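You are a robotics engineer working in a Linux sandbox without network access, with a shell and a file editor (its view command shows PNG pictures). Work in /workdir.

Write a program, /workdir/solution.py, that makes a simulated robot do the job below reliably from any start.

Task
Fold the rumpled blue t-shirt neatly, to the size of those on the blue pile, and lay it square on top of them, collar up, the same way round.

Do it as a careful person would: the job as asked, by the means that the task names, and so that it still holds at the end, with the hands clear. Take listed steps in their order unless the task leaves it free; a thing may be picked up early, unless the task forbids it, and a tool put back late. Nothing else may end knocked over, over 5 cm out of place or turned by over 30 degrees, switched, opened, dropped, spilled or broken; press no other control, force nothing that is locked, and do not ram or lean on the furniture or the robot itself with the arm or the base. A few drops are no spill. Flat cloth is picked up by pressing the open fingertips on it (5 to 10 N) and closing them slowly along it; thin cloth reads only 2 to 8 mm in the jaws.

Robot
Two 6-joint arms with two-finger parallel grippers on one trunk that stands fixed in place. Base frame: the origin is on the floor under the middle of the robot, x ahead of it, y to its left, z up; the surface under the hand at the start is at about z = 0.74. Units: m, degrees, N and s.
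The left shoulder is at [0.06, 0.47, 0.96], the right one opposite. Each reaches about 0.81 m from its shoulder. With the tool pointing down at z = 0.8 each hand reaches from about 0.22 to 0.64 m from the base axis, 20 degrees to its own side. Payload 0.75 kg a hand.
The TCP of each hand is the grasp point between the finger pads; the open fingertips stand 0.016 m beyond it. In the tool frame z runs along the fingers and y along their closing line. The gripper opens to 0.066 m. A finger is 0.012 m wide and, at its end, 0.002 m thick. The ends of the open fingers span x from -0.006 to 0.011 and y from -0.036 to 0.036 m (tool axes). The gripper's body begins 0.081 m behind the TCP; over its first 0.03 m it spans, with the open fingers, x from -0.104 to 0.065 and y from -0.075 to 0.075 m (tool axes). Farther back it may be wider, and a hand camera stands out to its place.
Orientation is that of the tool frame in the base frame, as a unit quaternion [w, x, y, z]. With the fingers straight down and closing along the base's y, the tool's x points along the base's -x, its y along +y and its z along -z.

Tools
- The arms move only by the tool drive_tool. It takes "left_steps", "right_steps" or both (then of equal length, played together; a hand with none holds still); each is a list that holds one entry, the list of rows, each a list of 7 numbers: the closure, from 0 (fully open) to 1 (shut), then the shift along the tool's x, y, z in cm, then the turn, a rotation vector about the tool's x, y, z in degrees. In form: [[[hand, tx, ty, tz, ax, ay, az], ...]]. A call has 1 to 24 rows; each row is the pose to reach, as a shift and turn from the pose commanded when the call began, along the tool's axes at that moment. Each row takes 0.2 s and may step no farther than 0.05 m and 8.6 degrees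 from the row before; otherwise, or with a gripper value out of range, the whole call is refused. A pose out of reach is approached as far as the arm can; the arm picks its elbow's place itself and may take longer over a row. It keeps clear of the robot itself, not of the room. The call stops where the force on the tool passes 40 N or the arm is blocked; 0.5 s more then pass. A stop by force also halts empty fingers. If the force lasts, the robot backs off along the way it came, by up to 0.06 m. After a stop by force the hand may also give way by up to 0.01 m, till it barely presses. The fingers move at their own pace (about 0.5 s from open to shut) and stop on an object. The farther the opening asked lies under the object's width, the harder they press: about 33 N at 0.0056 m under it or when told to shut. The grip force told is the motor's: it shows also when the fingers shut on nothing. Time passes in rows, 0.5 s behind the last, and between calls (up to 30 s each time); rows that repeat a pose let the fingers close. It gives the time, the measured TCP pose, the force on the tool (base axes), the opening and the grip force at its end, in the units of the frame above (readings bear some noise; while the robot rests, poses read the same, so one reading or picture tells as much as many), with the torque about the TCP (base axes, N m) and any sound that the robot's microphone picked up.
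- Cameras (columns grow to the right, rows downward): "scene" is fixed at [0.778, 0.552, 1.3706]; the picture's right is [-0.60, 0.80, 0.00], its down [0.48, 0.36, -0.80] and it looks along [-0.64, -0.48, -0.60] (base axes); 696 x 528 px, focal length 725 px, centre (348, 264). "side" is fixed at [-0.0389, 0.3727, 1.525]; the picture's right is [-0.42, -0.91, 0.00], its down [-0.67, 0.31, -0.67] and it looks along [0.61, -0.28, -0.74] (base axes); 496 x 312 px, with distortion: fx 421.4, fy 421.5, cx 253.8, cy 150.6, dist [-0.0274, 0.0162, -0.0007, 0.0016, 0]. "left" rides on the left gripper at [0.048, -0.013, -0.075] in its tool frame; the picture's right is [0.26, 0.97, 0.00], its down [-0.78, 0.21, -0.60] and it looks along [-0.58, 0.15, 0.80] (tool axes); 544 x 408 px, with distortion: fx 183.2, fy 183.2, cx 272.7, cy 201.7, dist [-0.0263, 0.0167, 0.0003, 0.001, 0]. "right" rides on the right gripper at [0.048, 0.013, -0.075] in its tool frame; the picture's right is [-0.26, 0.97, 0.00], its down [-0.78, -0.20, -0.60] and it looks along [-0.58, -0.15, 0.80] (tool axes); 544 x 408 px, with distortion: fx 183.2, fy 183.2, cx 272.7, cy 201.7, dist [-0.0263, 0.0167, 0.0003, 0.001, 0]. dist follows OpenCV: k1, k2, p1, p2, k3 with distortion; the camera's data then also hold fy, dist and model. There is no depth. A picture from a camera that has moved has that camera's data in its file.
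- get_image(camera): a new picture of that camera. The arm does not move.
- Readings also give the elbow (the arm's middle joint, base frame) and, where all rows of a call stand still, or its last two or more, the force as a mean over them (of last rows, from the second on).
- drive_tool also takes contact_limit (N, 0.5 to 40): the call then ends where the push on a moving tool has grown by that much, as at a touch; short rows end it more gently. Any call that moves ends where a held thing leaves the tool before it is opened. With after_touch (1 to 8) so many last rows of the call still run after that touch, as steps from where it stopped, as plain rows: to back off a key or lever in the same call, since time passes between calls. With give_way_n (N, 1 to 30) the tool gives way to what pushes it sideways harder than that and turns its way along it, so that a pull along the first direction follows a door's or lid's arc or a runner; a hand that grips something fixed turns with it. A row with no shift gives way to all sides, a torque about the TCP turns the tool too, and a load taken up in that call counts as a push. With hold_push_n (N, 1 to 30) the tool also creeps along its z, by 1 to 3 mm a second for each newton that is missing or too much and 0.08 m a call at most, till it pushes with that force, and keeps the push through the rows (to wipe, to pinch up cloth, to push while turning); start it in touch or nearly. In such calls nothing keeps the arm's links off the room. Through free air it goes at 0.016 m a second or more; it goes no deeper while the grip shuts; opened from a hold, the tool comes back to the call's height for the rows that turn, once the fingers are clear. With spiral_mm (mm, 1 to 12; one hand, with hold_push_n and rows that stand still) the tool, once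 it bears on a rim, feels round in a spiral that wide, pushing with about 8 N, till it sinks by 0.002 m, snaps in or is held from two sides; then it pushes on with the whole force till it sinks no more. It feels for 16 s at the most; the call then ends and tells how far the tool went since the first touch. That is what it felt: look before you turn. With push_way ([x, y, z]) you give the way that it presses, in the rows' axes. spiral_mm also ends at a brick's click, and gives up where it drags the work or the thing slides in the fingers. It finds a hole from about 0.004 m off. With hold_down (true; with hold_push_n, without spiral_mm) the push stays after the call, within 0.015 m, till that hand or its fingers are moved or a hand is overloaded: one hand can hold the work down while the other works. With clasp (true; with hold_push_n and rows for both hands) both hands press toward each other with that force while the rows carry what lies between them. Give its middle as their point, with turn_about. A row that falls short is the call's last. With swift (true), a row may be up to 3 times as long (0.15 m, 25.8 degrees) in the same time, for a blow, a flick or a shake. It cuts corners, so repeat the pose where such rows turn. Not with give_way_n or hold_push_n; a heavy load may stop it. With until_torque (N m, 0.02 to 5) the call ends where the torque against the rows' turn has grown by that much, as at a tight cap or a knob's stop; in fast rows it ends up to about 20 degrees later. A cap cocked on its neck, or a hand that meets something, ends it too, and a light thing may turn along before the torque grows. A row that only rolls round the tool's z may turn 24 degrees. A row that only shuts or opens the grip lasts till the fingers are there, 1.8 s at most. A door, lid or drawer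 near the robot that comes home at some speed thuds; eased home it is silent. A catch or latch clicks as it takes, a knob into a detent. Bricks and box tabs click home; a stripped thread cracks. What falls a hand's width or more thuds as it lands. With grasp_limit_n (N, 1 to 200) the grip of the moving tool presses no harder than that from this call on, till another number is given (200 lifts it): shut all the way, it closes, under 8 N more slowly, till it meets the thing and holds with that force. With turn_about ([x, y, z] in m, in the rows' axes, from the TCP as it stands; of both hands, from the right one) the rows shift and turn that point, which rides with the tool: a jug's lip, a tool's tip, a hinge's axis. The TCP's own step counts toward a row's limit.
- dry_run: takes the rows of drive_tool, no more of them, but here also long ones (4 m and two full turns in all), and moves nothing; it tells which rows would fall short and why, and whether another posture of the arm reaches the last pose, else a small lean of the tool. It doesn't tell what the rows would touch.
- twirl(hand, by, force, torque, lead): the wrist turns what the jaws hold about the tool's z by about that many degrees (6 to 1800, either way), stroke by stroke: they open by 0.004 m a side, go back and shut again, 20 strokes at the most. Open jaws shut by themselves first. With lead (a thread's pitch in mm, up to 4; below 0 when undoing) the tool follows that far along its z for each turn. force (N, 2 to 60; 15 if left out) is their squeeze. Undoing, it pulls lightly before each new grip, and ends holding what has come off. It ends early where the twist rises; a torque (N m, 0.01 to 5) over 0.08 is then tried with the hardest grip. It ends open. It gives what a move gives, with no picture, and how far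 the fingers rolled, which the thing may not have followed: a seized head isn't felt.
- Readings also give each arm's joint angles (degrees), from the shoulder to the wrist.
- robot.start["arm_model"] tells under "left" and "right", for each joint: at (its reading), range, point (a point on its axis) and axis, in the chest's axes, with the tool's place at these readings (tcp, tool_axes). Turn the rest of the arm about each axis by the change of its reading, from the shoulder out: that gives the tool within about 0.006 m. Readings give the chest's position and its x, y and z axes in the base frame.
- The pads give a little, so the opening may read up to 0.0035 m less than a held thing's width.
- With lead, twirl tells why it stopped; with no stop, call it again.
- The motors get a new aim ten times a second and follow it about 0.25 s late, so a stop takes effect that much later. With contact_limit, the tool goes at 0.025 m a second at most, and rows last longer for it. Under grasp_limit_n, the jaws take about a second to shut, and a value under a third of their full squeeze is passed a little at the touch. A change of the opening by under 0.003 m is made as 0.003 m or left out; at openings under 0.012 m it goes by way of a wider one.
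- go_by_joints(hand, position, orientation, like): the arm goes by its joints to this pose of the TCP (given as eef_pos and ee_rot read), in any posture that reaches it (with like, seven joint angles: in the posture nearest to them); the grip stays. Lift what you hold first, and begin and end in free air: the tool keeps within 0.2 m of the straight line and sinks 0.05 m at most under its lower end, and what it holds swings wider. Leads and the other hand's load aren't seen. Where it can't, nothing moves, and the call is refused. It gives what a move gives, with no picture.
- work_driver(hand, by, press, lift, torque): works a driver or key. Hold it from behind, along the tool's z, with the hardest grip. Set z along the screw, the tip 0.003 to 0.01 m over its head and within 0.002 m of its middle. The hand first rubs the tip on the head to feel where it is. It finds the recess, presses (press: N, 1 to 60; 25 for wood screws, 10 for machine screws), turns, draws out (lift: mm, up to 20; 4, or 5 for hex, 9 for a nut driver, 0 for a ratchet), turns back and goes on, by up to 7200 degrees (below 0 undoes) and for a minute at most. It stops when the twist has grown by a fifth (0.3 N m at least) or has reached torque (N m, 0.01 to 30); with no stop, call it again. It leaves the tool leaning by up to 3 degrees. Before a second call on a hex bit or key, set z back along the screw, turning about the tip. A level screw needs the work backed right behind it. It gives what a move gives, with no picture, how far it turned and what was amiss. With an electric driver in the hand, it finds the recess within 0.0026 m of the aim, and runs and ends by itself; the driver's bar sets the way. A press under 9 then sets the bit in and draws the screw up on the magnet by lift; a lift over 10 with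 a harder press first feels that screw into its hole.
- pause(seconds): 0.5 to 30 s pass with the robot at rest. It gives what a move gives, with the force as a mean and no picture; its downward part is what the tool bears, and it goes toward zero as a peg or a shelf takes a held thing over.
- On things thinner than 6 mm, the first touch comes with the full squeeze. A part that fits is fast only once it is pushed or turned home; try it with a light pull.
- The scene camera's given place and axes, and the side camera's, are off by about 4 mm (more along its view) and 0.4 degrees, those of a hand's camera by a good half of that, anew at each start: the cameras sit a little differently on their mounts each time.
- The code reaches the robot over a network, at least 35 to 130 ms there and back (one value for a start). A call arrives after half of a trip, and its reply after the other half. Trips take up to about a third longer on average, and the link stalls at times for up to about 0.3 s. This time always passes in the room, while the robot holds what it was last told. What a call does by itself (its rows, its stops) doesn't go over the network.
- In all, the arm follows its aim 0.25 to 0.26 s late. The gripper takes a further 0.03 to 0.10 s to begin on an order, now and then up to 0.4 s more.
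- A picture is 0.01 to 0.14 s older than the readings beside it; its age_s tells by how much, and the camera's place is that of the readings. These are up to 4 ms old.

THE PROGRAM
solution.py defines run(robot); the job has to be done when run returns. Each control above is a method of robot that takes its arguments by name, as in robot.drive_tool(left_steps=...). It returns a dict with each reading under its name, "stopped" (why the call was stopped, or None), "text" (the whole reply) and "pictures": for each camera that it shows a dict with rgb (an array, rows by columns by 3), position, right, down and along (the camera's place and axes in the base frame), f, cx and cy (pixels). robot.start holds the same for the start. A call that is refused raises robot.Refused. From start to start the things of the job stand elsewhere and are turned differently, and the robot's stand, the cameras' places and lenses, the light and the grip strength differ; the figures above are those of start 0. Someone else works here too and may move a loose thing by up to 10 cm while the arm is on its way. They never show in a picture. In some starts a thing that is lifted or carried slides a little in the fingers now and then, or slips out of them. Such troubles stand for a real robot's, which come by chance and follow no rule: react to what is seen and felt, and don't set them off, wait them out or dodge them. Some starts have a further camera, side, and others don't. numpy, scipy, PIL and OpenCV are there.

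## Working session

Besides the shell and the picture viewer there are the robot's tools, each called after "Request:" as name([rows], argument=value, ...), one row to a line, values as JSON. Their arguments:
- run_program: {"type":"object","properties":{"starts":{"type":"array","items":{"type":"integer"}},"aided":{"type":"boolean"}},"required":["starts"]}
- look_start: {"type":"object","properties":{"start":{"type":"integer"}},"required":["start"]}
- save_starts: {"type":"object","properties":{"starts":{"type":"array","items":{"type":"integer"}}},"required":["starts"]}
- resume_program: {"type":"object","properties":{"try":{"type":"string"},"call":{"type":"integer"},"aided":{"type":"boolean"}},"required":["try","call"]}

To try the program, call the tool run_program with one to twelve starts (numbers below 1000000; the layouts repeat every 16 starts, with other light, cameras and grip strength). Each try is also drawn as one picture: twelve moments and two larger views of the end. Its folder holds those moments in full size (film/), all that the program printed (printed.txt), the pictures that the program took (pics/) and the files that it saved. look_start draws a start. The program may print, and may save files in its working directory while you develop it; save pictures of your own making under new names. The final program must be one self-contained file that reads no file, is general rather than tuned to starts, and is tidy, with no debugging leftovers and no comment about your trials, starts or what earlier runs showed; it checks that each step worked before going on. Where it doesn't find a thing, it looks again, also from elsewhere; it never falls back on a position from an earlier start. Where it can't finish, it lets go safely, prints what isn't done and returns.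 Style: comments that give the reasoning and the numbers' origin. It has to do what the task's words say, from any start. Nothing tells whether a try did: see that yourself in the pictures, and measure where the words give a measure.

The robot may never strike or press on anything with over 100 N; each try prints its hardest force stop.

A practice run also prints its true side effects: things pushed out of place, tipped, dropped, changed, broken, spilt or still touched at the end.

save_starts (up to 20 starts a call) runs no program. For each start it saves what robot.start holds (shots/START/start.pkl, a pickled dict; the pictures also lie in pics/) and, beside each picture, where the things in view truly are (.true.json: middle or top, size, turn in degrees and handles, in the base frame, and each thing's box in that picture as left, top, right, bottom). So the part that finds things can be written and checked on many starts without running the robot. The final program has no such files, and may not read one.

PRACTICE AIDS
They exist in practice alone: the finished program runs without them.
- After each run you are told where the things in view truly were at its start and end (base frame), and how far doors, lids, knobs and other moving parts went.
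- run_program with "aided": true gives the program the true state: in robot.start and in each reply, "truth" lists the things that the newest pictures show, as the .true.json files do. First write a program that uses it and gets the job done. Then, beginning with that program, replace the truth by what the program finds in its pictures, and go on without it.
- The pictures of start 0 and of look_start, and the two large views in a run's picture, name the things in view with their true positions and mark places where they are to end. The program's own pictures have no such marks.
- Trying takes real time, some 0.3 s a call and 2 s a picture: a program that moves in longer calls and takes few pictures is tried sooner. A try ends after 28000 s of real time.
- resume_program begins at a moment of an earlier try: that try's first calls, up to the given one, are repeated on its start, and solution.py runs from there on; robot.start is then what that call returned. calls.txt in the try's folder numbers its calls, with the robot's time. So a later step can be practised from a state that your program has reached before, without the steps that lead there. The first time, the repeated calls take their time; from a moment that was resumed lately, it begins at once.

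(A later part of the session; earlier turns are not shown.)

View /workdir/runs/021_start618/film.png

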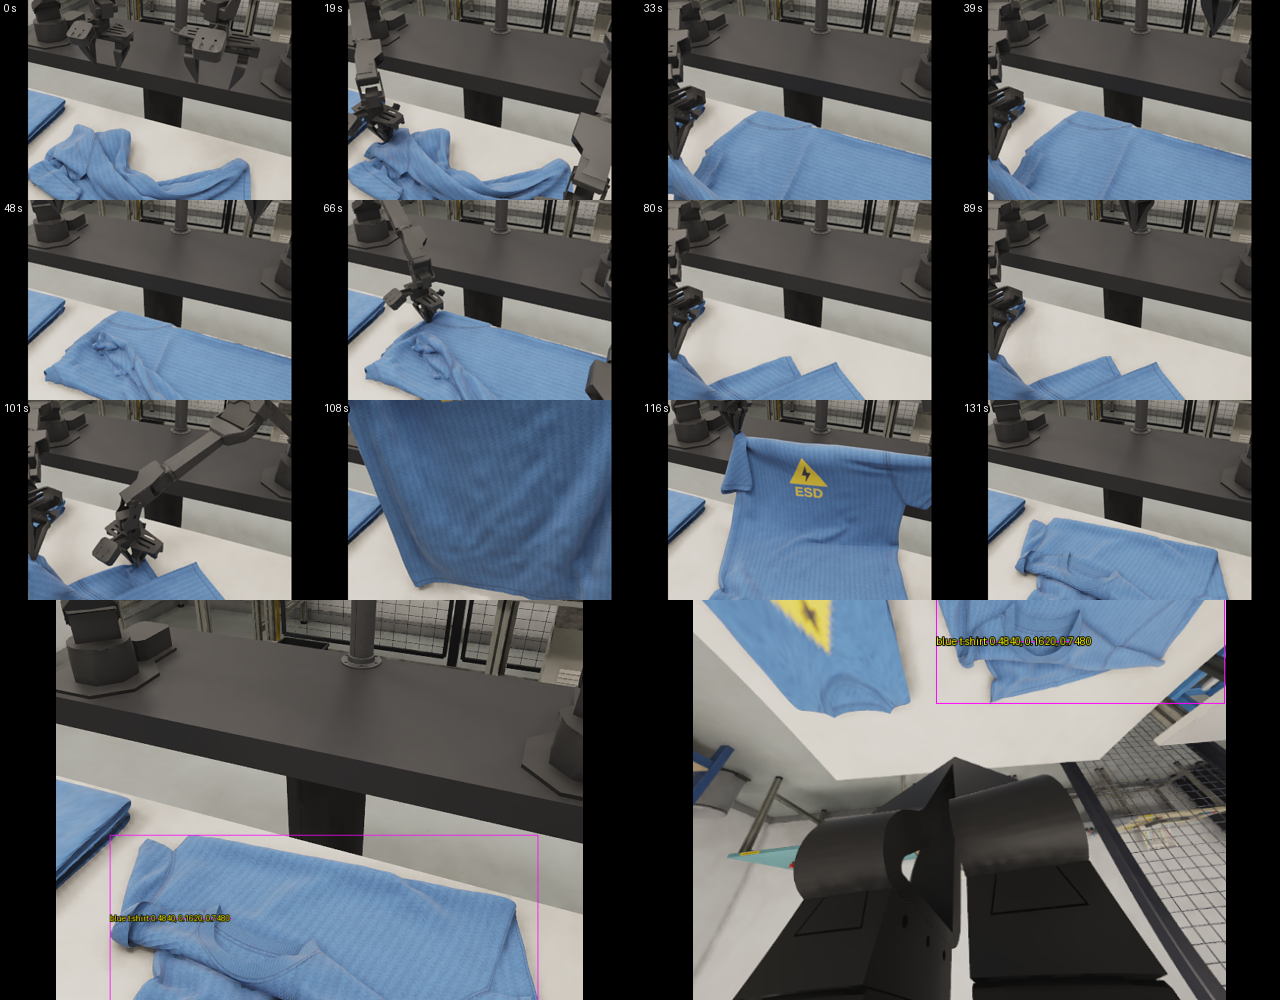

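View /workdir/runs/021_start621/film.png

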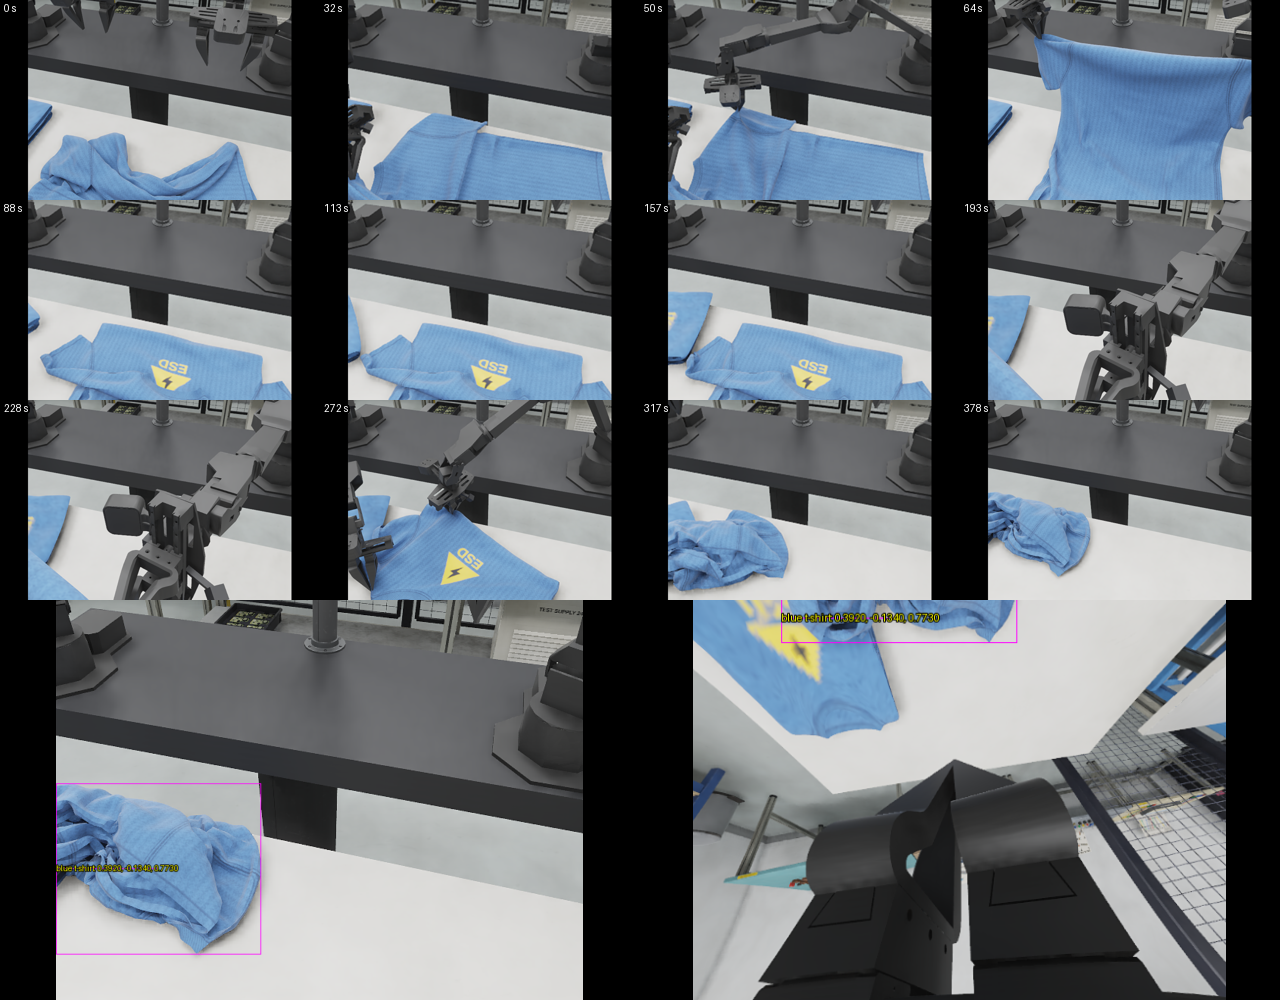

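```bash
cd /workdir && cat src/b_arms.py src/c_see.py src/a_head.py src/d_pile.py src/z_debug.py
```

```text
# -------------------------------------------------------------------------------------------------- arms

# A waypoint; a part left out stays as it is. `rows` is the least number of 0.2 s rows taken to get there.
Way = namedtuple('Way', 'tip axes gap rows', defaults=(None, None, None, 1))


def both(stages):
    """Each hand's waypoints, from stages that hold one for each hand."""
    stages = list(stages)
    return {hand: [stage[hand] for stage in stages] for hand in SIDE}


def tool(yaw, lean=0, toward=None):
    """Tool axes: fingers down and closing across `yaw`, then leaned to point `toward` a heading."""
    x, y = unit(yaw if toward is None else toward)
    return turn([lean * y, -lean * x, 0]) @ turn([0, 0, yaw]) @ np.diag([-1.0, 1.0, -1.0])


def bearing(hand, point):
    return heading(np.asarray(point)[:2] - SHOULDER[hand][:2])


def wrist_axes(hand, tip, axes):
    """The tool's axes without its roll."""
    forward = np.cross([*unit(bearing(hand, tip - HAND * axes[:, 2]) + 90), 0], axes[:, 2])
    forward /= np.linalg.norm(forward)
    return np.array([forward, np.cross(axes[:, 2], forward), axes[:, 2]]).T


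def slack(hand, tip, pointing):
    """The room left to the arm's limits for each way of pointing: degrees of a joint, or 2 mm steps of stretch."""
    wrist = tip - HAND * pointing - SHOULDER[hand]
    out, far = np.linalg.norm(wrist[:, :2], axis=1), np.linalg.norm(wrist, axis=1)
    bend = np.arccos(np.clip((UPPER_ARM ** 2 + far ** 2 - FOREARM ** 2) / (2 * UPPER_ARM * far), -1, 1))
    upper = np.arctan2(out, wrist[:, 2]) - bend
    elbow = UPPER_ARM * np.c_[wrist[:, :2] * (np.sin(upper) / out)[:, None], np.cos(upper)]
    pitch = np.arccos(np.clip(np.sum((wrist - elbow) * pointing, 1) / FOREARM, -1, 1))
    # The upper arm stops 81 degrees from the vertical, the wrist 126 degrees from the forearm's line.
    return np.minimum.reduce([(0.6 - far) * 500, 81.3 - np.degrees(upper), 126 - np.degrees(pitch)])


def reaching(hand, tip, axes, toward=None, room=5):
    """The axes leaned outward (or `toward` a heading) no more than the arm needs to get there."""
    x, y = unit(bearing(hand, tip) if toward is None else toward)
    leaned = turn(np.arange(110)[:, None] * [y, -x, 0]) @ axes
    return leaned[np.argmax(np.minimum(slack(hand, np.asarray(tip), leaned[:, :, 2]), room))]


def pinching(hand, spot, yaw, lean):
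    """Tool axes for a pinch, leaned only about the closing line, so that both fingertips meet the table.

    Where that lean does not reach the spot, the hand is first turned toward the arm's own line.
    """
    tip, aside = raised(spot, TABLE_Z - 0.015), (bearing(hand, spot) - yaw + 90) % 180 - 90
    for turned in yaw + aside * np.linspace(0, 1, 16):
        toward = turned if unit(bearing(hand, spot) - turned)[0] > 0 else turned + 180
        axes = reaching(hand, tip, tool(turned, lean, toward), toward, room=3)
        if slack(hand, tip, axes[None, :, 2])[0] >= (3 if axes[2, 2] < -0.85 else np.inf):
            break
    return axes


class Arms:
    """Drives the hands by tip poses in the base frame and watches that they keep what they hold."""

    def __init__(self, robot):
        self.robot, self.reading = robot, robot.start
        self.aim = {hand: self.pose(hand) for hand in SIDE}
        self.gap = {hand: min(self.width(hand), FULL_GAP) for hand in SIDE}
        self.holding = set()
        self.adrift = set()     # hands whose commanded pose is known only roughly, after a stop or a press

    def pose(self, hand):
        axes = Rotation.from_quat(np.roll(self.reading[hand + '_ee_rot'], -1)).as_matrix()
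        return np.array(self.reading[hand + '_eef_pos']) + TIP * axes[:, 2], axes

    def tip(self, hand):
        return self.pose(hand)[0]

    def width(self, hand):
        return self.reading[hand + '_gripper_width']

    def joints(self, hand):
        return list(self.reading[hand + '_joint angles'])

    def lag(self, hand):
        """How far the soft joints have left the tip from its aim."""
        return np.clip(self.tip(hand) - self.aim[hand][0], -0.04, 0.04)

    def empty(self, hand):
        return self.width(hand) < 0.0003    # even a single squeezed layer of cloth reads more

    def clear(self, hand):
        """A waypoint that takes the hand up, clear of what lies on the table."""
        return Way(np.maximum(self.aim[hand][0], [-1, -1, TABLE_Z + 0.14]))

    def drive(self, paths, **options):
        """One call with rows of (tip, axes, gap) for each hand. Tells whether all rows were run."""
        steps = {}
        for hand, path in paths.items():
            start, start_axes = self.aim[hand]
            steps[hand + '_steps'] = [[
                np.r_[np.clip(1 - gap / FULL_GAP, 0, 1),
                      100 * start_axes.T @ (tip - start - TIP * (axes - start_axes)[:, 2]),
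                      rotation_vector(start_axes.T @ axes)].tolist() for tip, axes, gap in path]]
        try:
            self.reading = self.robot.drive_tool(**steps, **options)
        except self.robot.Refused as refusal:
            raise Setback(str(refusal)) from None
        stopped = self.reading['stopped'] or ''
        whole = not stopped and 'out of reach' not in self.reading['text']
        for hand, path in paths.items():
            self.aim[hand] = path[-1][:2] if whole else self.pose(hand)
            self.gap[hand] = path[-1][2]
            if options or not whole or self.joints(hand)[ELBOW] < STRAIGHT:
                self.adrift.add(hand)
        lost = {hand for hand in self.holding if self.empty(hand)}
        if lost:
            self.holding -= lost
            raise Setback('the shirt has left the %s hand' % ' and the '.join(sorted(lost)))
        if stopped and not options and 'left the tool' not in stopped:     # that is also told of cloth shifting in the jaws
            raise Setback(stopped)
        return whole

    def rows(self, ways, step, offset, lean):
        """Straight rows through the waypoints, within the limits of 0.05 m and 8.6 degrees a row."""
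        paths = {hand: [(*self.aim[hand], self.gap[hand])] for hand in ways}
        for stage in zip(*ways.values()):
            ends, count = {}, 1
            for hand, way in zip(ways, stage):
                tip, axes, gap = paths[hand][-1]
                goal = tip if way.tip is None else np.array(way.tip) - offset * self.lag(hand)
                arm = goal - SHOULDER[hand]
                goal = SHOULDER[hand] + arm * min(1, STRETCH / np.linalg.norm(arm))
                goal_axes = axes if way.axes is None else way.axes
                if lean and way.tip is not None:
                    goal_axes = reaching(hand, goal, goal_axes)
                swing = rotation_vector(axes.T @ goal_axes)
                ends[hand] = goal - tip, swing, 0 if way.gap is None else way.gap - gap
                count = max(count, way.rows, np.linalg.norm(goal - tip) / step, np.linalg.norm(swing) / 8)
            for hand, (shift, swing, opening) in ends.items():
                tip, axes, gap = paths[hand][-1]
                paths[hand] += [(tip + share * shift, axes @ turn(share * swing), gap + share * opening)
                                for share in np.linspace(0, 1, int(np.ceil(count)) + 1)[1:]]
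        return {hand: path[1:] for hand, path in paths.items()}

    def move(self, ways, step=0.045, offset=False, lean=True):
        """Runs the hands together through their waypoints; with `offset` they aim off by their present lag."""
        for hand in self.adrift & set(ways):
            if self.tip(hand)[2] > TABLE_Z + 0.02:
                self.anchor(hand)
        paths = self.rows(ways, step, offset, lean)
        for first in range(0, max(map(len, paths.values()), default=0), 24):
            part = {hand: path[first:first + 24] for hand, path in paths.items()}
            if self.drive(part):
                continue
            rest = self.rows({hand: [Way(*path[-1])] for hand, path in part.items()}, step, False, False)
            self.drive({hand: path[:24] for hand, path in rest.items()})
            for hand, path in part.items():
                if np.linalg.norm(self.aim[hand][0] - path[-1][0]) > 0.03:
                    raise Setback('the %s hand does not reach its place' % hand)
                if first + 24 < len(paths[hand]):
                    self.aim[hand] = path[-1][:2]

    def follow(self, ways, step=0.025):
        """Like move, but truer: joint friction keeps its sign along a path, so each leg makes up for the last one's lag."""
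        for stage in zip(*ways.values()):
            self.move({hand: [way] for hand, way in zip(ways, stage)}, step, offset=True)

    def anchor(self, hand):
        """Makes the commanded pose known again: rows are relative to it, while this call is absolute.

        It also bends an elbow back that has passed through straight, from where rows would not get on.
        """
        (tip, axes), like = self.aim[hand], self.joints(hand)
        if like[ELBOW] < STRAIGHT:
            like[ELBOW], tip = 45, tip + 0.02 * (SHOULDER[hand] - tip)
        with suppress(self.robot.Refused):
            self.reading = self.robot.go_by_joints(hand=hand, position=(tip - TIP * axes[:, 2]).tolist(), like=like,
                                                   orientation=np.roll(Rotation.from_matrix(axes).as_quat(), 1).tolist())
            self.aim[hand] = tip, axes
            self.adrift.discard(hand)

    def close_on_table(self, hands, rows):
        """Presses the open fingertips down with 6 N (the task advises 5 to 10) and shuts them over so many rows."""
        down = np.mean([-self.aim[hand][1][2] for hand in hands], 0)
        paths = self.rows({hand: [Way(rows=5), Way(gap=0, rows=rows)] for hand in hands}, 1, False, False)
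        if self.drive(paths, hold_push_n=6, push_way=(down / np.linalg.norm(down)).tolist()):
            for hand in hands:      # the press has taken the aim some 14 mm under the table
                tip, axes = self.aim[hand]
                self.aim[hand] = np.r_[tip[:2], self.tip(hand)[2] - 0.014], axes
        else:                       # the call was stopped midway: an aim under the table keeps up the press
            self.gap.update({hand: max(self.width(hand) - 0.01, 0) for hand in hands})
            self.move({hand: [Way(np.r_[self.aim[hand][0][:2], min(self.tip(hand)[2], CLOTH_Z) - 0.006], gap=0, rows=3)]
                       for hand in hands}, lean=False)

    def release(self, away):
        """Opens the hands just enough to free the cloth, then takes each up and by its (x, y) away."""
        self.holding -= set(away)
        self.move({hand: [Way(gap=0.03), Way(self.aim[hand][0] + [*shift, 0.025], rows=2),
                          Way(self.aim[hand][0] + [*shift, 0.115])] for hand, shift in away.items()})


# ------------------------------------------------------------------------------------------------ seeing

class View:
    """A hand camera's picture, sorted into cloth, print and what the fingers hide.

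    The hand truly points some degrees from where it is read. `error` is that turn about the TCP; it stays
    nearly the same in the axes of the wrist, so one look helps the next.
    """

    def __init__(self, picture, hand, tip, axes, wrist_error, white=None):
        self.hand = hand
        self.place = np.array(picture['position'], float)
        self.axes = np.array([picture['right'], picture['down'], picture['along']], float).T
        self.lens = np.array([[picture['f'], 0, picture['cx']],
                              [0, picture.get('fy', picture['f']), picture['cy']], [0, 0, 1]], float)
        self.dist = np.array(picture.get('dist', [0] * 5), float)
        self.pivot = tip - TIP * axes[:, 2]
        self.wrist = wrist_axes(hand, tip, axes)
        self.error = self.wrist @ wrist_error
        self.rgb = cv2.GaussianBlur(picture['rgb'].astype(np.float32), (0, 0), 0.8) + 1
        self.white = self.table_colour() if white is None else white
        self.sort_pixels()

    def pose(self, error=None):
        fix = turn(self.error if error is None else error)
        return self.pivot + fix @ (self.place - self.pivot), fix @ self.axes

    def rays(self, pixels):
        flat = cv2.undistortPoints(np.array(pixels, np.float64).reshape(-1, 1, 2), self.lens, self.dist)[:, 0]
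        return raised(flat, 1.0)

    def on_table(self, rays):
        place, axes = self.pose()
        way = rays @ axes.T
        return place[:2] + way[:, :2] * ((TABLE_Z - place[2]) / np.minimum(way[:, 2], -1e-3))[:, None]

    def project(self, points):
        """Pixels by OpenCV's lens model; points far outside the field of view land off the picture."""
        place, axes = self.pose()
        local = (points - place) @ axes
        x, y = (local[..., i] / np.maximum(local[..., 2], 1e-6) for i in (0, 1))
        r2 = np.minimum(x * x + y * y, 5)
        k1, k2, p1, p2, k3 = self.dist
        k = 1 + r2 * (k1 + r2 * (k2 + r2 * k3))
        u = (x * k + 2 * p1 * x * y + p2 * (r2 + 2 * x * x)) * self.lens[0, 0] + self.lens[0, 2]
        v = (y * k + p1 * (r2 + 2 * y * y) + 2 * p2 * x * y) * self.lens[1, 1] + self.lens[1, 2]
        return np.where((r2 < 5)[..., None], np.stack([u, v], -1), -99).astype(np.float32)

    def sample(self, image, points):
        return cv2.remap(image.astype(np.float32), self.project(points), None, cv2.INTER_LINEAR)

    def table_colour(self):
        """The white table gives the camera's brightness and colour cast."""
        seen = self.sample(self.rgb, raised(GRID[100:375:5, 95:595:5], TABLE_Z)).reshape(-1, 3)
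        seen = seen[seen.min(1) > 0.5]
        level = seen.min(1)
        return np.median(seen[level >= 0.85 * np.percentile(level, 95)], 0)

    def sort_pixels(self):
        red, green, blue = np.moveaxis(self.rgb / self.white, -1, 0)
        self.light = (red + green + blue) / 3
        self.blueness = (blue - red) / (blue + red)     # 0 on the table, about 0.3 on the shirts
        self.print = (self.blueness < -0.15) & (green > 0.6)
        # The black fingers rise from the picture's lower edge to a wedge about its middle.
        dark = ndimage.binary_opening((blue < 0.42) & ((self.blueness < 0.22) | (blue < 0.2)), np.ones((5, 5)))
        v, u = np.indices(red.shape)
        side, down = np.abs(u - self.lens[0, 2]) / self.lens[0, 0], (v - self.lens[1, 2]) / self.lens[1, 1]
        dark &= down > np.maximum(-0.32 + 0.2 * side, 2.0 * (side - 0.95))
        self.hidden = ndimage.binary_dilation(np.maximum.accumulate(dark, 0), iterations=4)
        self.cloth = ((self.blueness > 0.15) | self.print) & ~self.hidden

    def rim_pixels(self):
        """Sub-pixel points where the plain table top ends, and the directions in which it gets brighter."""
        level = np.log(cv2.GaussianBlur(self.light, (0, 0), 1.0))
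        du, dv = (cv2.Sobel(level, cv2.CV_32F, *order) / 8 for order in ((1, 0), (0, 1)))
        slope = np.hypot(du, dv)
        taken = ndimage.binary_dilation(self.cloth, iterations=4) | self.hidden
< truncated lines 281-496 >
...wn hem first and doubled back: it is folded in half, front up.
3. The pile is pushed round, since the left hand does not reach it where it stands.
4. Hung by the fold (its "foot"), the shirt drops its collar open and gets the pile's length.
5. Hung by the line of its right-hand fold, it is laid on the pile with both sides doubled under.
6. The pile is pushed back to its place.

Before each step the hand cameras look at the table, and what they show decides which step is due.
Units are metres and degrees. "Tip" is the point between the fingertips.
"""
from collections import namedtuple
from contextlib import suppress
from itertools import product

import cv2
import numpy as np
from scipy import ndimage
from scipy.optimize import least_squares
from scipy.spatial.transform import Rotation
from scipy.stats import theilslopes

# The robot and the table, from the task's figures.
TABLE_Z = 0.74
SIDE = {'left': 1, 'right': -1}
SHOULDER = {hand: np.array([0.06, 0.47 * side, 0.96]) for hand, side in SIDE.items()}
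TIP = 0.016                 # from the TCP to the fingertips
FULL_GAP = 0.066
UPPER_ARM, FOREARM, HAND = 0.306, 0.300, 0.216      # from the arm model; HAND ends at the tips
STRETCH = 0.80              # the three in line, less what keeps the elbow off its stop
ELBOW, STRAIGHT = 3, 13     # the elbow's place among the joints, and its reading when about straight
NEAREST_X = 0.275           # nearer than this, a hand on the table meets the robot's platform

# The flat shirt as measured from above: (up, left) from the middle between the two tips of its collar.
SHIRT_LENGTH, SHIRT_WIDTH = 0.672, 0.494
NECKLINE = np.array([(-0.023, 0.0), (-0.019, 0.04), (0.0, 0.07), (-0.019, 0.10), (-0.054, 0.20), (-0.125, 0.38)])
SEAMS = [np.array(line) * [1, side] for side in (1, -1) for line in (
    [(-0.104, 0.0), (-0.10, 0.022), (-0.088, 0.045), (-0.068, 0.065), (-0.045, 0.079), (-0.024, 0.086)],    # round the collar
    [(-0.034, 0.0), (-0.031, 0.05), (-0.008, 0.066)],                                                       # its back
    [(-0.012, 0.09), (-0.053, 0.2)],                                                                        # the shoulder
    [(-0.068, 0.2), (-0.11, 0.195), (-0.16, 0.197), (-0.21, 0.21)])]                                        # the armhole
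PRINT = np.array([(-0.141, 0.0), (-0.23, 0.0565), (-0.23, -0.0565), (-0.141, 0.0)])    # the yellow triangle
PACK_LENGTH = 0.341         # 0.013 m under the pile's, so that the hem just shows beyond the shoulders
SHOULDER_GRIP = -0.118      # the pinch gathers cloth from farther out, so the fold comes to lie at the pile's half width
FOOT_GRIP = 0.21            # the fold is held so far to each side, 0.037 m inside the shirt's edges
CLOTH_Z = TABLE_Z + 0.005
PILE_HALF, PILE_TOP = np.array([0.177, 0.137]), 0.78      # half the pile's length and width

# The grid of all views from above; it covers the table with a margin.
CELL = 0.002
GRID_ORIGIN = np.array([0.10, -0.64])
GRID = GRID_ORIGIN + CELL * np.moveaxis(np.indices((450, 720)), 0, -1)


class Setback(Exception):
    """A step has not worked; a fresh look may show how to go on."""


# ---------------------------------------------------------------------------------------------- geometry

def unit(angle):
    return np.stack([np.cos(np.radians(angle)), np.sin(np.radians(angle))], -1)


def heading(vector):
    return float(np.degrees(np.arctan2(vector[1], vector[0])))


def spin(vectors, angle):
    vectors, (cos, sin) = np.asarray(vectors, float), np.moveaxis(unit(angle), -1, 0)
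    return np.stack([cos * vectors[..., 0] - sin * vectors[..., 1], sin * vectors[..., 0] + cos * vectors[..., 1]], -1)


def turn(rotation_vector):
    return Rotation.from_rotvec(np.radians(rotation_vector)).as_matrix()


def rotation_vector(matrix):
    return np.degrees(Rotation.from_matrix(matrix).as_rotvec())


def raised(points, z):
    points = np.asarray(points, float)
    return np.concatenate([points, np.full(points.shape[:-1] + (1,), z)], -1)


class Frame:
    """A place and a heading on the table. For a shirt, `up` points to the collar and `left` to the left of that."""

    def __init__(self, origin, angle):
        self.origin, self.angle = np.array(origin, float), float(angle)

    def at(self, up, left):
        return self.origin + spin(np.stack(np.broadcast_arrays(up, left), -1), self.angle)

    def own(self, points):
        return spin(points - self.origin, -self.angle)



# ---------------------------------------------------------------------------------------------- the pile

RUN_UP = 0.04       # the fingers come down so far before the pile, more than the errors of its place and theirs


def shoulder_drop(left):
    return np.interp(np.abs(left), NECKLINE[:, 1], NECKLINE[:, 0])


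def neckline(right, left):
    """The outline of collar and shoulders between two distances from the shirt's middle."""
    steps = np.unique(np.clip(np.r_[-NECKLINE[:, 1], NECKLINE[:, 1]], right, left))
    return np.c_[shoulder_drop(steps), steps]


def slid(centre, angle, spot, way, length):
    """Where a push at `spot` along `way` (in the pile's own axes) leaves the pile once its middle has gone `length`.

    A slowly pushed slab turns by the push's moment over the square of its radius of gyration, here 0.121 m.
    """
    turned = np.degrees(length * (spot[..., 0] * way[..., 1] - spot[..., 1] * way[..., 0]) / 0.121 ** 2)
    return centre + spin(way, angle + turned / 2) * (length * np.sinc(turned / 360))[..., None], angle + turned


class Pile:
    """Keeps track of the pile, and slides it with the right hand's shut fingertips."""

    def __init__(self, arms, eyes):
        self.arms, self.eyes = arms, eyes
        self.frame = None       # its middle, and the way to its collar
        self.home = None        # set while it is pushed out of its place
        self.laden = False      # set once the shirt lies on it
        top = neckline(-PILE_HALF[1], PILE_HALF[1]) + [PILE_HALF[0], 0]
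        self.outline = np.r_[top, PILE_HALF * [[-1, 1], [-1, -1]], top[:1]]

    def find(self, views):
        # Seen from aside, its outline lies some 12 mm under its top, or at its top with one more shirt on it.
        plan = self.eyes.plan([view for view in views if view.hand == 'right'], PILE_TOP - 0.012 * (not self.laden))
        frame, score = locate(plan.cloth, [self.outline], self.frame, 0.12, 20) if self.frame else (None, 0)
        if score < 0.6:     # search round each print; on the pile it lies 0.03 m below the middle
            labels, count = ndimage.label(ndimage.binary_dilation(plan.print > 0, iterations=6))
            for label in range(1, count + 1):
                spot = GRID[labels == label].mean(0)
                for angle in (0, 90, 180, -90) if np.sum(labels == label) * CELL ** 2 > 0.005 else ():
                    found, fit = locate(plan.cloth, [self.outline], Frame(spot + 0.03 * unit(angle), angle), 0.04, 45)
                    if fit > score and found.own(spot)[0] < 0:
                        frame, score = found, fit
        say('pile', frame and frame.origin, frame and frame.angle, 'score', score)  #D
        if score > 0.4:
            self.frame = frame
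        elif not self.laden:    # if the shirt hangs over and hides the outline, the reckoning of the pushes has to do
            raise Setback('the pile is not to be seen')

    def covers(self, points):
        return (np.abs(self.frame.own(points)) < PILE_HALF + 0.014).all(-1)

    def is_at(self, goal, slack=1):
        return (np.linalg.norm(self.frame.origin - goal.origin) < 0.022 * slack
                and abs(self.frame.angle - goal.angle) < 7 * slack)

    def best_push(self, goal, left_limit):
        """The first of the three pushes that come nearest to the goal, by a beam search; None if no push helps."""
        # The lowest shirt lies 0.007 m nearer to the collar than the outline. Pushes keep off the corners, where fingers slip.
        faces = [((up, -side * PILE_HALF[1]), (0, side)) for side in (1, -1) for up in np.linspace(-0.10, 0.10, 9)]
        faces += [((0.007 - end * PILE_HALF[0], left), (end, 0)) for end in (1, -1) for left in np.linspace(-0.09, 0.09, 7)]
        pushes = [(*faces[0], 0)] + [(*face, length) for face in faces for length in np.arange(0.02, 0.10, 0.01)]
        spot, way, length = (np.array(part, float) for part in zip(*pushes))
        corners = self.outline[[0, -4, -3, -2]]
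        centres, angles = self.frame.origin[None], np.array([self.frame.angle])
        costs, firsts = np.zeros(1), None
        for _ in range(3):
            total = costs[:, None] + 0.05 * length + 0.007 * (length > 0)
            for share in (0, 0.5, 1):
                centre, angle = slid(centres[:, None], angles[:, None], spot, way, share * length)
                # The fingers stay within reach, off the shirt and over the table, as they could catch on its edge.
                # The pile stays on the table and off the robot.
                tip = centre + spin(spot - RUN_UP * way, angle)
                excess = [np.linalg.norm(tip - SHOULDER['right'][:2], axis=-1) - 0.665, NEAREST_X - tip[..., 0],
                          tip[..., 1] + 0.02 - left_limit, 3 * (self.eyes.table[1, -1] + 0.005 - tip[..., 1])]
                if share:
                    rim = centre[..., None, :] + spin(corners, angle[..., None])
                    excess += [rim[..., 1].max(-1) - max(left_limit, -0.085), NEAREST_X - 0.05 - rim[..., 0].min(-1),
                               self.eyes.table[1, -1] - 0.05 - rim[..., 1].min(-1)]
                total = total + np.maximum(excess, 0).sum(0) * (length > 0)
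            miss = np.hypot(np.linalg.norm(centre - goal.origin, axis=-1), 0.12 * np.radians(angle - goal.angle))
            i, j = np.unravel_index(np.argsort(total + miss, axis=None)[:400], total.shape)
            centres, angles, costs = centre[i, j], angle[i, j], total[i, j]
            firsts = j if firsts is None else np.where(firsts[i], firsts[i], j)
        return (spot[firsts[0]], way[firsts[0]], length[firsts[0]]) if firsts[0] else None

    def push(self, spot, way, length):
        arms, start = self.arms, self.frame
        halfway = Frame(*slid(start.origin, start.angle, spot, way, length / 2))
        flip = 180 * round((bearing('right', halfway.at(*spot)) - halfway.angle - heading(way)) / 180)

        def pose(share, back, z):
            frame = Frame(*slid(start.origin, start.angle, spot, way, share * length))
            tip, toward = raised(frame.at(*spot - back * way), z), frame.angle + heading(way)
            # Leaning, the fingers touch the lowest shirt only; near the platform the hand has no room for that.
            lean = 15 * (np.clip((tip[0] - NEAREST_X) / 0.06, 0, 1) if unit(toward)[0] > 0.3 else 1)
            return Way(tip, tool(toward + flip, lean, toward), 0)

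        arms.move({'right': [arms.clear('right'), pose(0, RUN_UP, TABLE_Z + 0.14)]})
        arms.move({'right': [pose(0, RUN_UP, TABLE_Z + 0.025)]}, 0.02)
        z = TABLE_Z + 0.01 - np.clip(arms.lag('right')[2], -0.01, 0.015)
        arms.move({'right': [pose(0, RUN_UP, z)] + [pose(share, 0.008, z) for share in np.linspace(0, 1, 7)]}, 0.015)
        self.frame = Frame(*slid(start.origin, start.angle, spot, way, length))
        arms.move({'right': [pose(1, RUN_UP, TABLE_Z + 0.02), pose(1, RUN_UP + 0.005, TABLE_Z + 0.14)]}, 0.03)

    def slide_to(self, goal, left_limit):
        """Pushes and looks in turn, keeping to the right of y = left_limit."""
        for _ in range(7):
            push = None if self.is_at(goal) else self.best_push(goal, left_limit)
            say('push', push, 'goal', goal.origin, goal.angle, 'limit', left_limit)  #D
            if not push:
                break
            self.home = self.home or self.frame
            self.push(*push)
            self.find(self.eyes.survey({'right': Eyes.POSTS['right']}))
        if not self.is_at(goal, slack=2):
            raise Setback('the pile has not slid to its place')

    def go_home(self):
        if self.home:
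            self.slide_to(self.home, np.inf)
            self.home = None



import sys as _sys, time as _time, pickle as _pickle
np.set_printoptions(precision=3, suppress=True, linewidth=200, legacy='1.25')
VARIANT = 0


def say(*a):
    open('dbg.txt', 'a').write(' '.join(str(round(x, 3)) if isinstance(x, float) else str(x) for x in a) + '\n')


def dbg_pic(*cams):
    for c in cams:
        try:
            Logged.me.get_image(camera=c)
        except Logged.me.Refused:
            pass


class Logged:
    job = None

    def __init__(s, robot):
        global VARIANT
        s.r, s.start, s.Refused, s.log, s.t0, s.n = robot, robot.start, robot.Refused, [], _time.time(), 0
        Logged.me = s
        VARIANT = int(robot.start['pictures']['left']['rgb'].astype(int).sum()) // 7 % 12
        say('variant', VARIANT)

    def __getattr__(s, what):
        def call(**k):
            names, f, paths = [], _sys._getframe(1), None
            while f:
                names.append(f.f_code.co_name)
                if f.f_code.co_name == 'drive': paths = f.f_locals['paths']
                f = f.f_back
            name = 'pic ' + k['camera'] if what == 'get_image' else 'look' if 'survey' in names else 'shut' if 'close_on_table' in names else \
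                next((n for n in names if n in ('release', 'pinch', 'push', 'let_go', 'spread_out', 'fold_in_half', 'hang_by_foot', 'lay_on_pile')), names[2])
            try:
                rep = getattr(s.r, what)(**k)
            except s.Refused as e:
                if what != 'get_image': say('REFUSED', name, what, str(e)[:200])
                raise
            s.n += 1
            aims = {h: (paths[h][-1][:2] if paths and h in paths else Logged.job.arms.aim[h]) for h in SIDE}
            s.log.append((s.n, name, {a: v for a, v in rep.items() if a != 'pictures'}, aims))
            _pickle.dump(s.log, open('log.pkl', 'wb'))
            if what != 'get_image':
                o = f"[{s.n} {name} t={rep.get('t')} real={_time.time() - s.t0:.0f}] {what if what != 'drive_tool' else ''} {(rep.get('stopped') or '')[:70]}"
                for h in SIDE:
                    if paths and h not in paths: continue
                    R = Rotation.from_quat(np.roll(rep[h + '_ee_rot'], -1)).as_matrix(); p = np.array(rep[h + '_eef_pos']) + TIP * R[:, 2]
                    o += f"\n    {h[0]} {p.round(3)} off {((p - aims[h][0]) * 1000).round(0)} F{np.round(rep[h + '_contact_force'])} w{rep[h + '_gripper_width']} " + ' '.join(v[:80] for a, v in rep.items() if a.startswith(h + ' hand'))
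                    if paths:
                        w = min((float(slack(h, r[0], r[1][None, :, 2])[0]), i) for i, r in enumerate(paths[h]))
                        if w[0] < 1.5: o += f'\n   !! slack {name} {h} {paths[h][w[1]][0]} {w[0]:.1f}'
                say(o)
            return rep
        return call
```

```bash
cd /workdir && ls runs/021_start618/pics | head -60; cat dev/nv.py; grep -n -B3 -A25 "span 0.319" runs/021_start621/dbg.txt | cut -c1-260
```

```text
000_left.json
000_left.png
000_right.json
000_right.png
000_scene.json
000_scene.png
000_side.json
000_side.png
002_left.json
002_left.png
003_right.json
003_right.png
005_left.json
005_left.png
006_right.json
006_right.png
010_left.json
010_left.png
011_right.json
011_right.png
014_left.json
014_left.png
015_right.json
015_right.png
029_left.json
029_left.png
031_left.json
031_left.png
032_scene.json
032_scene.png
037_left.json
037_left.png
038_right.json
038_right.png
040_left.json
040_left.png
041_right.json
041_right.png
045_left.json
045_left.png
046_right.json
046_right.png
049_left.json
049_left.png
050_right.json
050_right.png
064_left.json
064_left.png
066_left.json
066_left.png
067_scene.json
067_scene.png
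070_left.json
070_left.png
074_left.json
074_left.png
082_scene.json
082_scene.png
086_scene.json
086_scene.png
import sys,glob,pickle,os,json,time
exec(open('/workdir/dev/cur.py').read())
sys.path.insert(0,'/workdir/dev')
from geo import load
def say(*a): print('     ',' '.join(str(round(x, 3)) if isinstance(x, float) else str(x) for x in a))
def dirs(run):
    ds=sorted([d for r in run.split(',') for d in glob.glob(f'/workdir/runs/{r}*')],key=lambda d:(d.split('/')[-1][:3],int(''.join(c for c in d.split('start')[-1].split('_')[0] if c.isdigit()))))
    if os.environ.get('S'): ds=[d for d in ds if d.split('start')[-1] in os.environ['S'].split(',')]
    return ds
def nm(d): return d.split('/')[-1].replace('_start',' s')
def events(d):
    """list of ('look',[(cam,file,reading)]) and ('pic',name of preceding call,(cam,file,reading))"""
    lg=pickle.load(open(d+'/log.pkl','rb')); fs={c:sorted(glob.glob(f'{d}/pics/*_{c}.png'))[1:] for c in('left','right','side','scene')}
    out=[]; prev=None; cur=None; last=None
    for e in lg:
        if e[1].startswith('pic'):
            c=e[1][4:]; f=fs[c].pop(0); it=(c,f,dict(prev,**e[2]),e[0])
            if cur is not None: cur.append(it)
            else: out.append((last,[it]))
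        elif e[1].startswith('look'):
            if cur is None or (last=='look' and len([x for x in cur if x[0]==cur[0][0]])>=2 and 0): cur=[]; out.append(('look',cur))
        else: cur=None
        if 'left_eef_pos' in e[2]: prev=e[2]; last=e[1]
    return out
def pose_of(r,h):
    R=Rotation.from_quat(np.roll(r[h+'_ee_rot'],-1)).as_matrix(); return np.array(r[h+'_eef_pos'])+TIP*R[:,2],R
class E(Eyes):
    def __init__(s): Eyes.__init__(s,None)
    def v(s,it,close=False):
        v=View(load(it[1]),it[0],*pose_of(it[2],it[0]),s.wrist_error[it[0]],s.white[it[0]] if close else None); s.white[it[0]]=v.white; return v
    def group(s,g):
        views=[s.v(it) for it in g if it[0] in SIDE]; known=len(s.table)==4
        calibrate(views,s.table,0.7 if known else 3.0)
        if not known: s.wrist_error={h:np.mean([v.wrist.T@v.error for v in views if v.hand==h],0) for h in SIDE}
        return views
class Canvas:
    def __init__(s,views,z,frame,up,left,res,power=4):
        s.f,s.up,s.left,s.res=frame,up,left,res
        U,W=np.meshgrid(np.arange(up[1],up[0],-res),np.arange(left[1],left[0],-res),indexing='ij'); pts=raised(frame.at(U,W),z); tot=0; wt=1e-9
        for v in views:
            way=pts-v.pose()[0]; w=((v.sample(~v.hidden,pts)>0.99)*(way[...,2]**2/np.sum(way**2,-1))**power)[...,None]; tot=tot+w*v.sample(v.rgb,pts); wt=wt+w
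        s.im=np.clip(tot/wt*1.05,0,255).astype(np.uint8).copy()
    def px(s,p):
        o=s.f.own(np.asarray(p,float)[...,:2]); return np.round(np.stack([(s.left[1]-o[...,1])/s.res,(s.up[1]-o[...,0])/s.res],-1)).astype(np.int32)
    def line(s,pts,c=(255,0,0)): cv2.polylines(s.im,[s.px(pts)],False,c,1)
    def dot(s,p,c=(255,0,0),r=2): cv2.circle(s.im,tuple(int(x) for x in s.px(p)),r,c,-1)
    def text(s,t,row=0): cv2.putText(s.im,t,(3,14+15*row),0,0.45,(255,0,0),1)
def sheet(ims,cols):
    ims=list(ims); h=max(i.shape[0] for i in ims); w=max(i.shape[1] for i in ims)
    ims=[np.pad(i,((0,h-i.shape[0]),(0,w-i.shape[1]),(0,0))) for i in ims]
    while len(ims)%cols: ims.append(np.zeros_like(ims[0]))
    cv2.imwrite(os.environ.get('O','/workdir/dev/v.png'),np.vstack([np.hstack(ims[i:i+cols]) for i in range(0,len(ims),cols)])[:,:,::-1])
BASE=Frame([0,0],0)
335-    l [0.317 0.044 0.747] off [1. 1. 1.] F[ 2. -2.  6.] w0.0448 
336-[175 shut t=270.5 real=2711]  
337-    l [0.32  0.042 0.745] off [ 4. -0. -0.] F[ 4. -0. 11.] w0.008 
338:span 0.319 L 0.337 hem 0.006 hangs 2
339-[176 lay_on_pile t=271.7 real=2730]  
340-    l [0.314 0.052 0.789] off [ -6.  10. -17.] F[-1.  2. -7.] w0.0074 
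341-    r [ 0.606 -0.041  0.776] off [ -9.  -5. -31.] F[ 9.  8. -6.] w0.0029 
342-[180 lay_on_pile t=272.7 real=2747] go_by_joints 
343-    l [0.316 0.05  0.79 ] off [ -4.   8. -16.] F[-0.  0. -1.] w0.007 
344-    r [ 0.606 -0.041  0.776] off [ -9.  -5. -30.] F[10.  8. -6.] w0.0029 
345-[181 lay_on_pile t=273.5 real=2756] go_by_joints 
346-    l [0.317 0.05  0.79 ] off [ -4.   8. -16.] F[ 1.  0. -1.] w0.007 
347-    r [ 0.607 -0.04   0.778] off [ -7.  -4. -29.] F[12. 11. -2.] w0.0029 
348-[182 lay_on_pile t=278.1 real=2814]  
349-    l [0.314 0.074 1.289] off [  7.  -9. -21.] F[ 5. -6.  3.] w0.007 
350-    r [ 0.544 -0.131  1.276] off [ 11.  12. -34.] F[-2.  1. -7.] w0.0029 
351-[185 lay_on_pile t=282.7 real=2864]  
352-    l [ 0.325 -0.191  1.302] off [  3.  -5. -18.] F[ -7.  19. -11.] w0.007 
353-    r [ 0.427 -0.485  1.313] off [ 4.  4. -7.] F[ -8.   4. -15.] w0.0029 
354-[186 lay_on_pile t=284.2 real=2881] pause 
355-    l [ 0.324 -0.191  1.303] off [  3.  -5. -17.] F[-5. 17. -9.] w0.007 
356-    r [ 0.427 -0.486  1.313] off [ 4.  3. -7.] F[ -6.   3. -13.] w0.0029 
357-[190 lay_on_pile t=285.6 real=2899]  
358-    l [ 0.333 -0.19   1.268] off [  2.  -7. -17.] F[ 3. -7.  4.] w0.007 
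359-    r [ 0.434 -0.484  1.28 ] off [ 1.  1. -5.] F[-10.   2. -19.] w0.0029 
360-[191 lay_on_pile t=287.4 real=2930]  stopped in row 5 (left hand): the held thing left the tool; the comman
361-    l [ 0.409 -0.155  1.203] off [-7. -6. -9.] F[-2.  3. -2.] w0.0 
362-    r [ 0.514 -0.462  1.192] off [-3. -3. -8.] F[ 2.  0. -2.] w0.0029 
363-SETBACK the shirt has left the left hand
```

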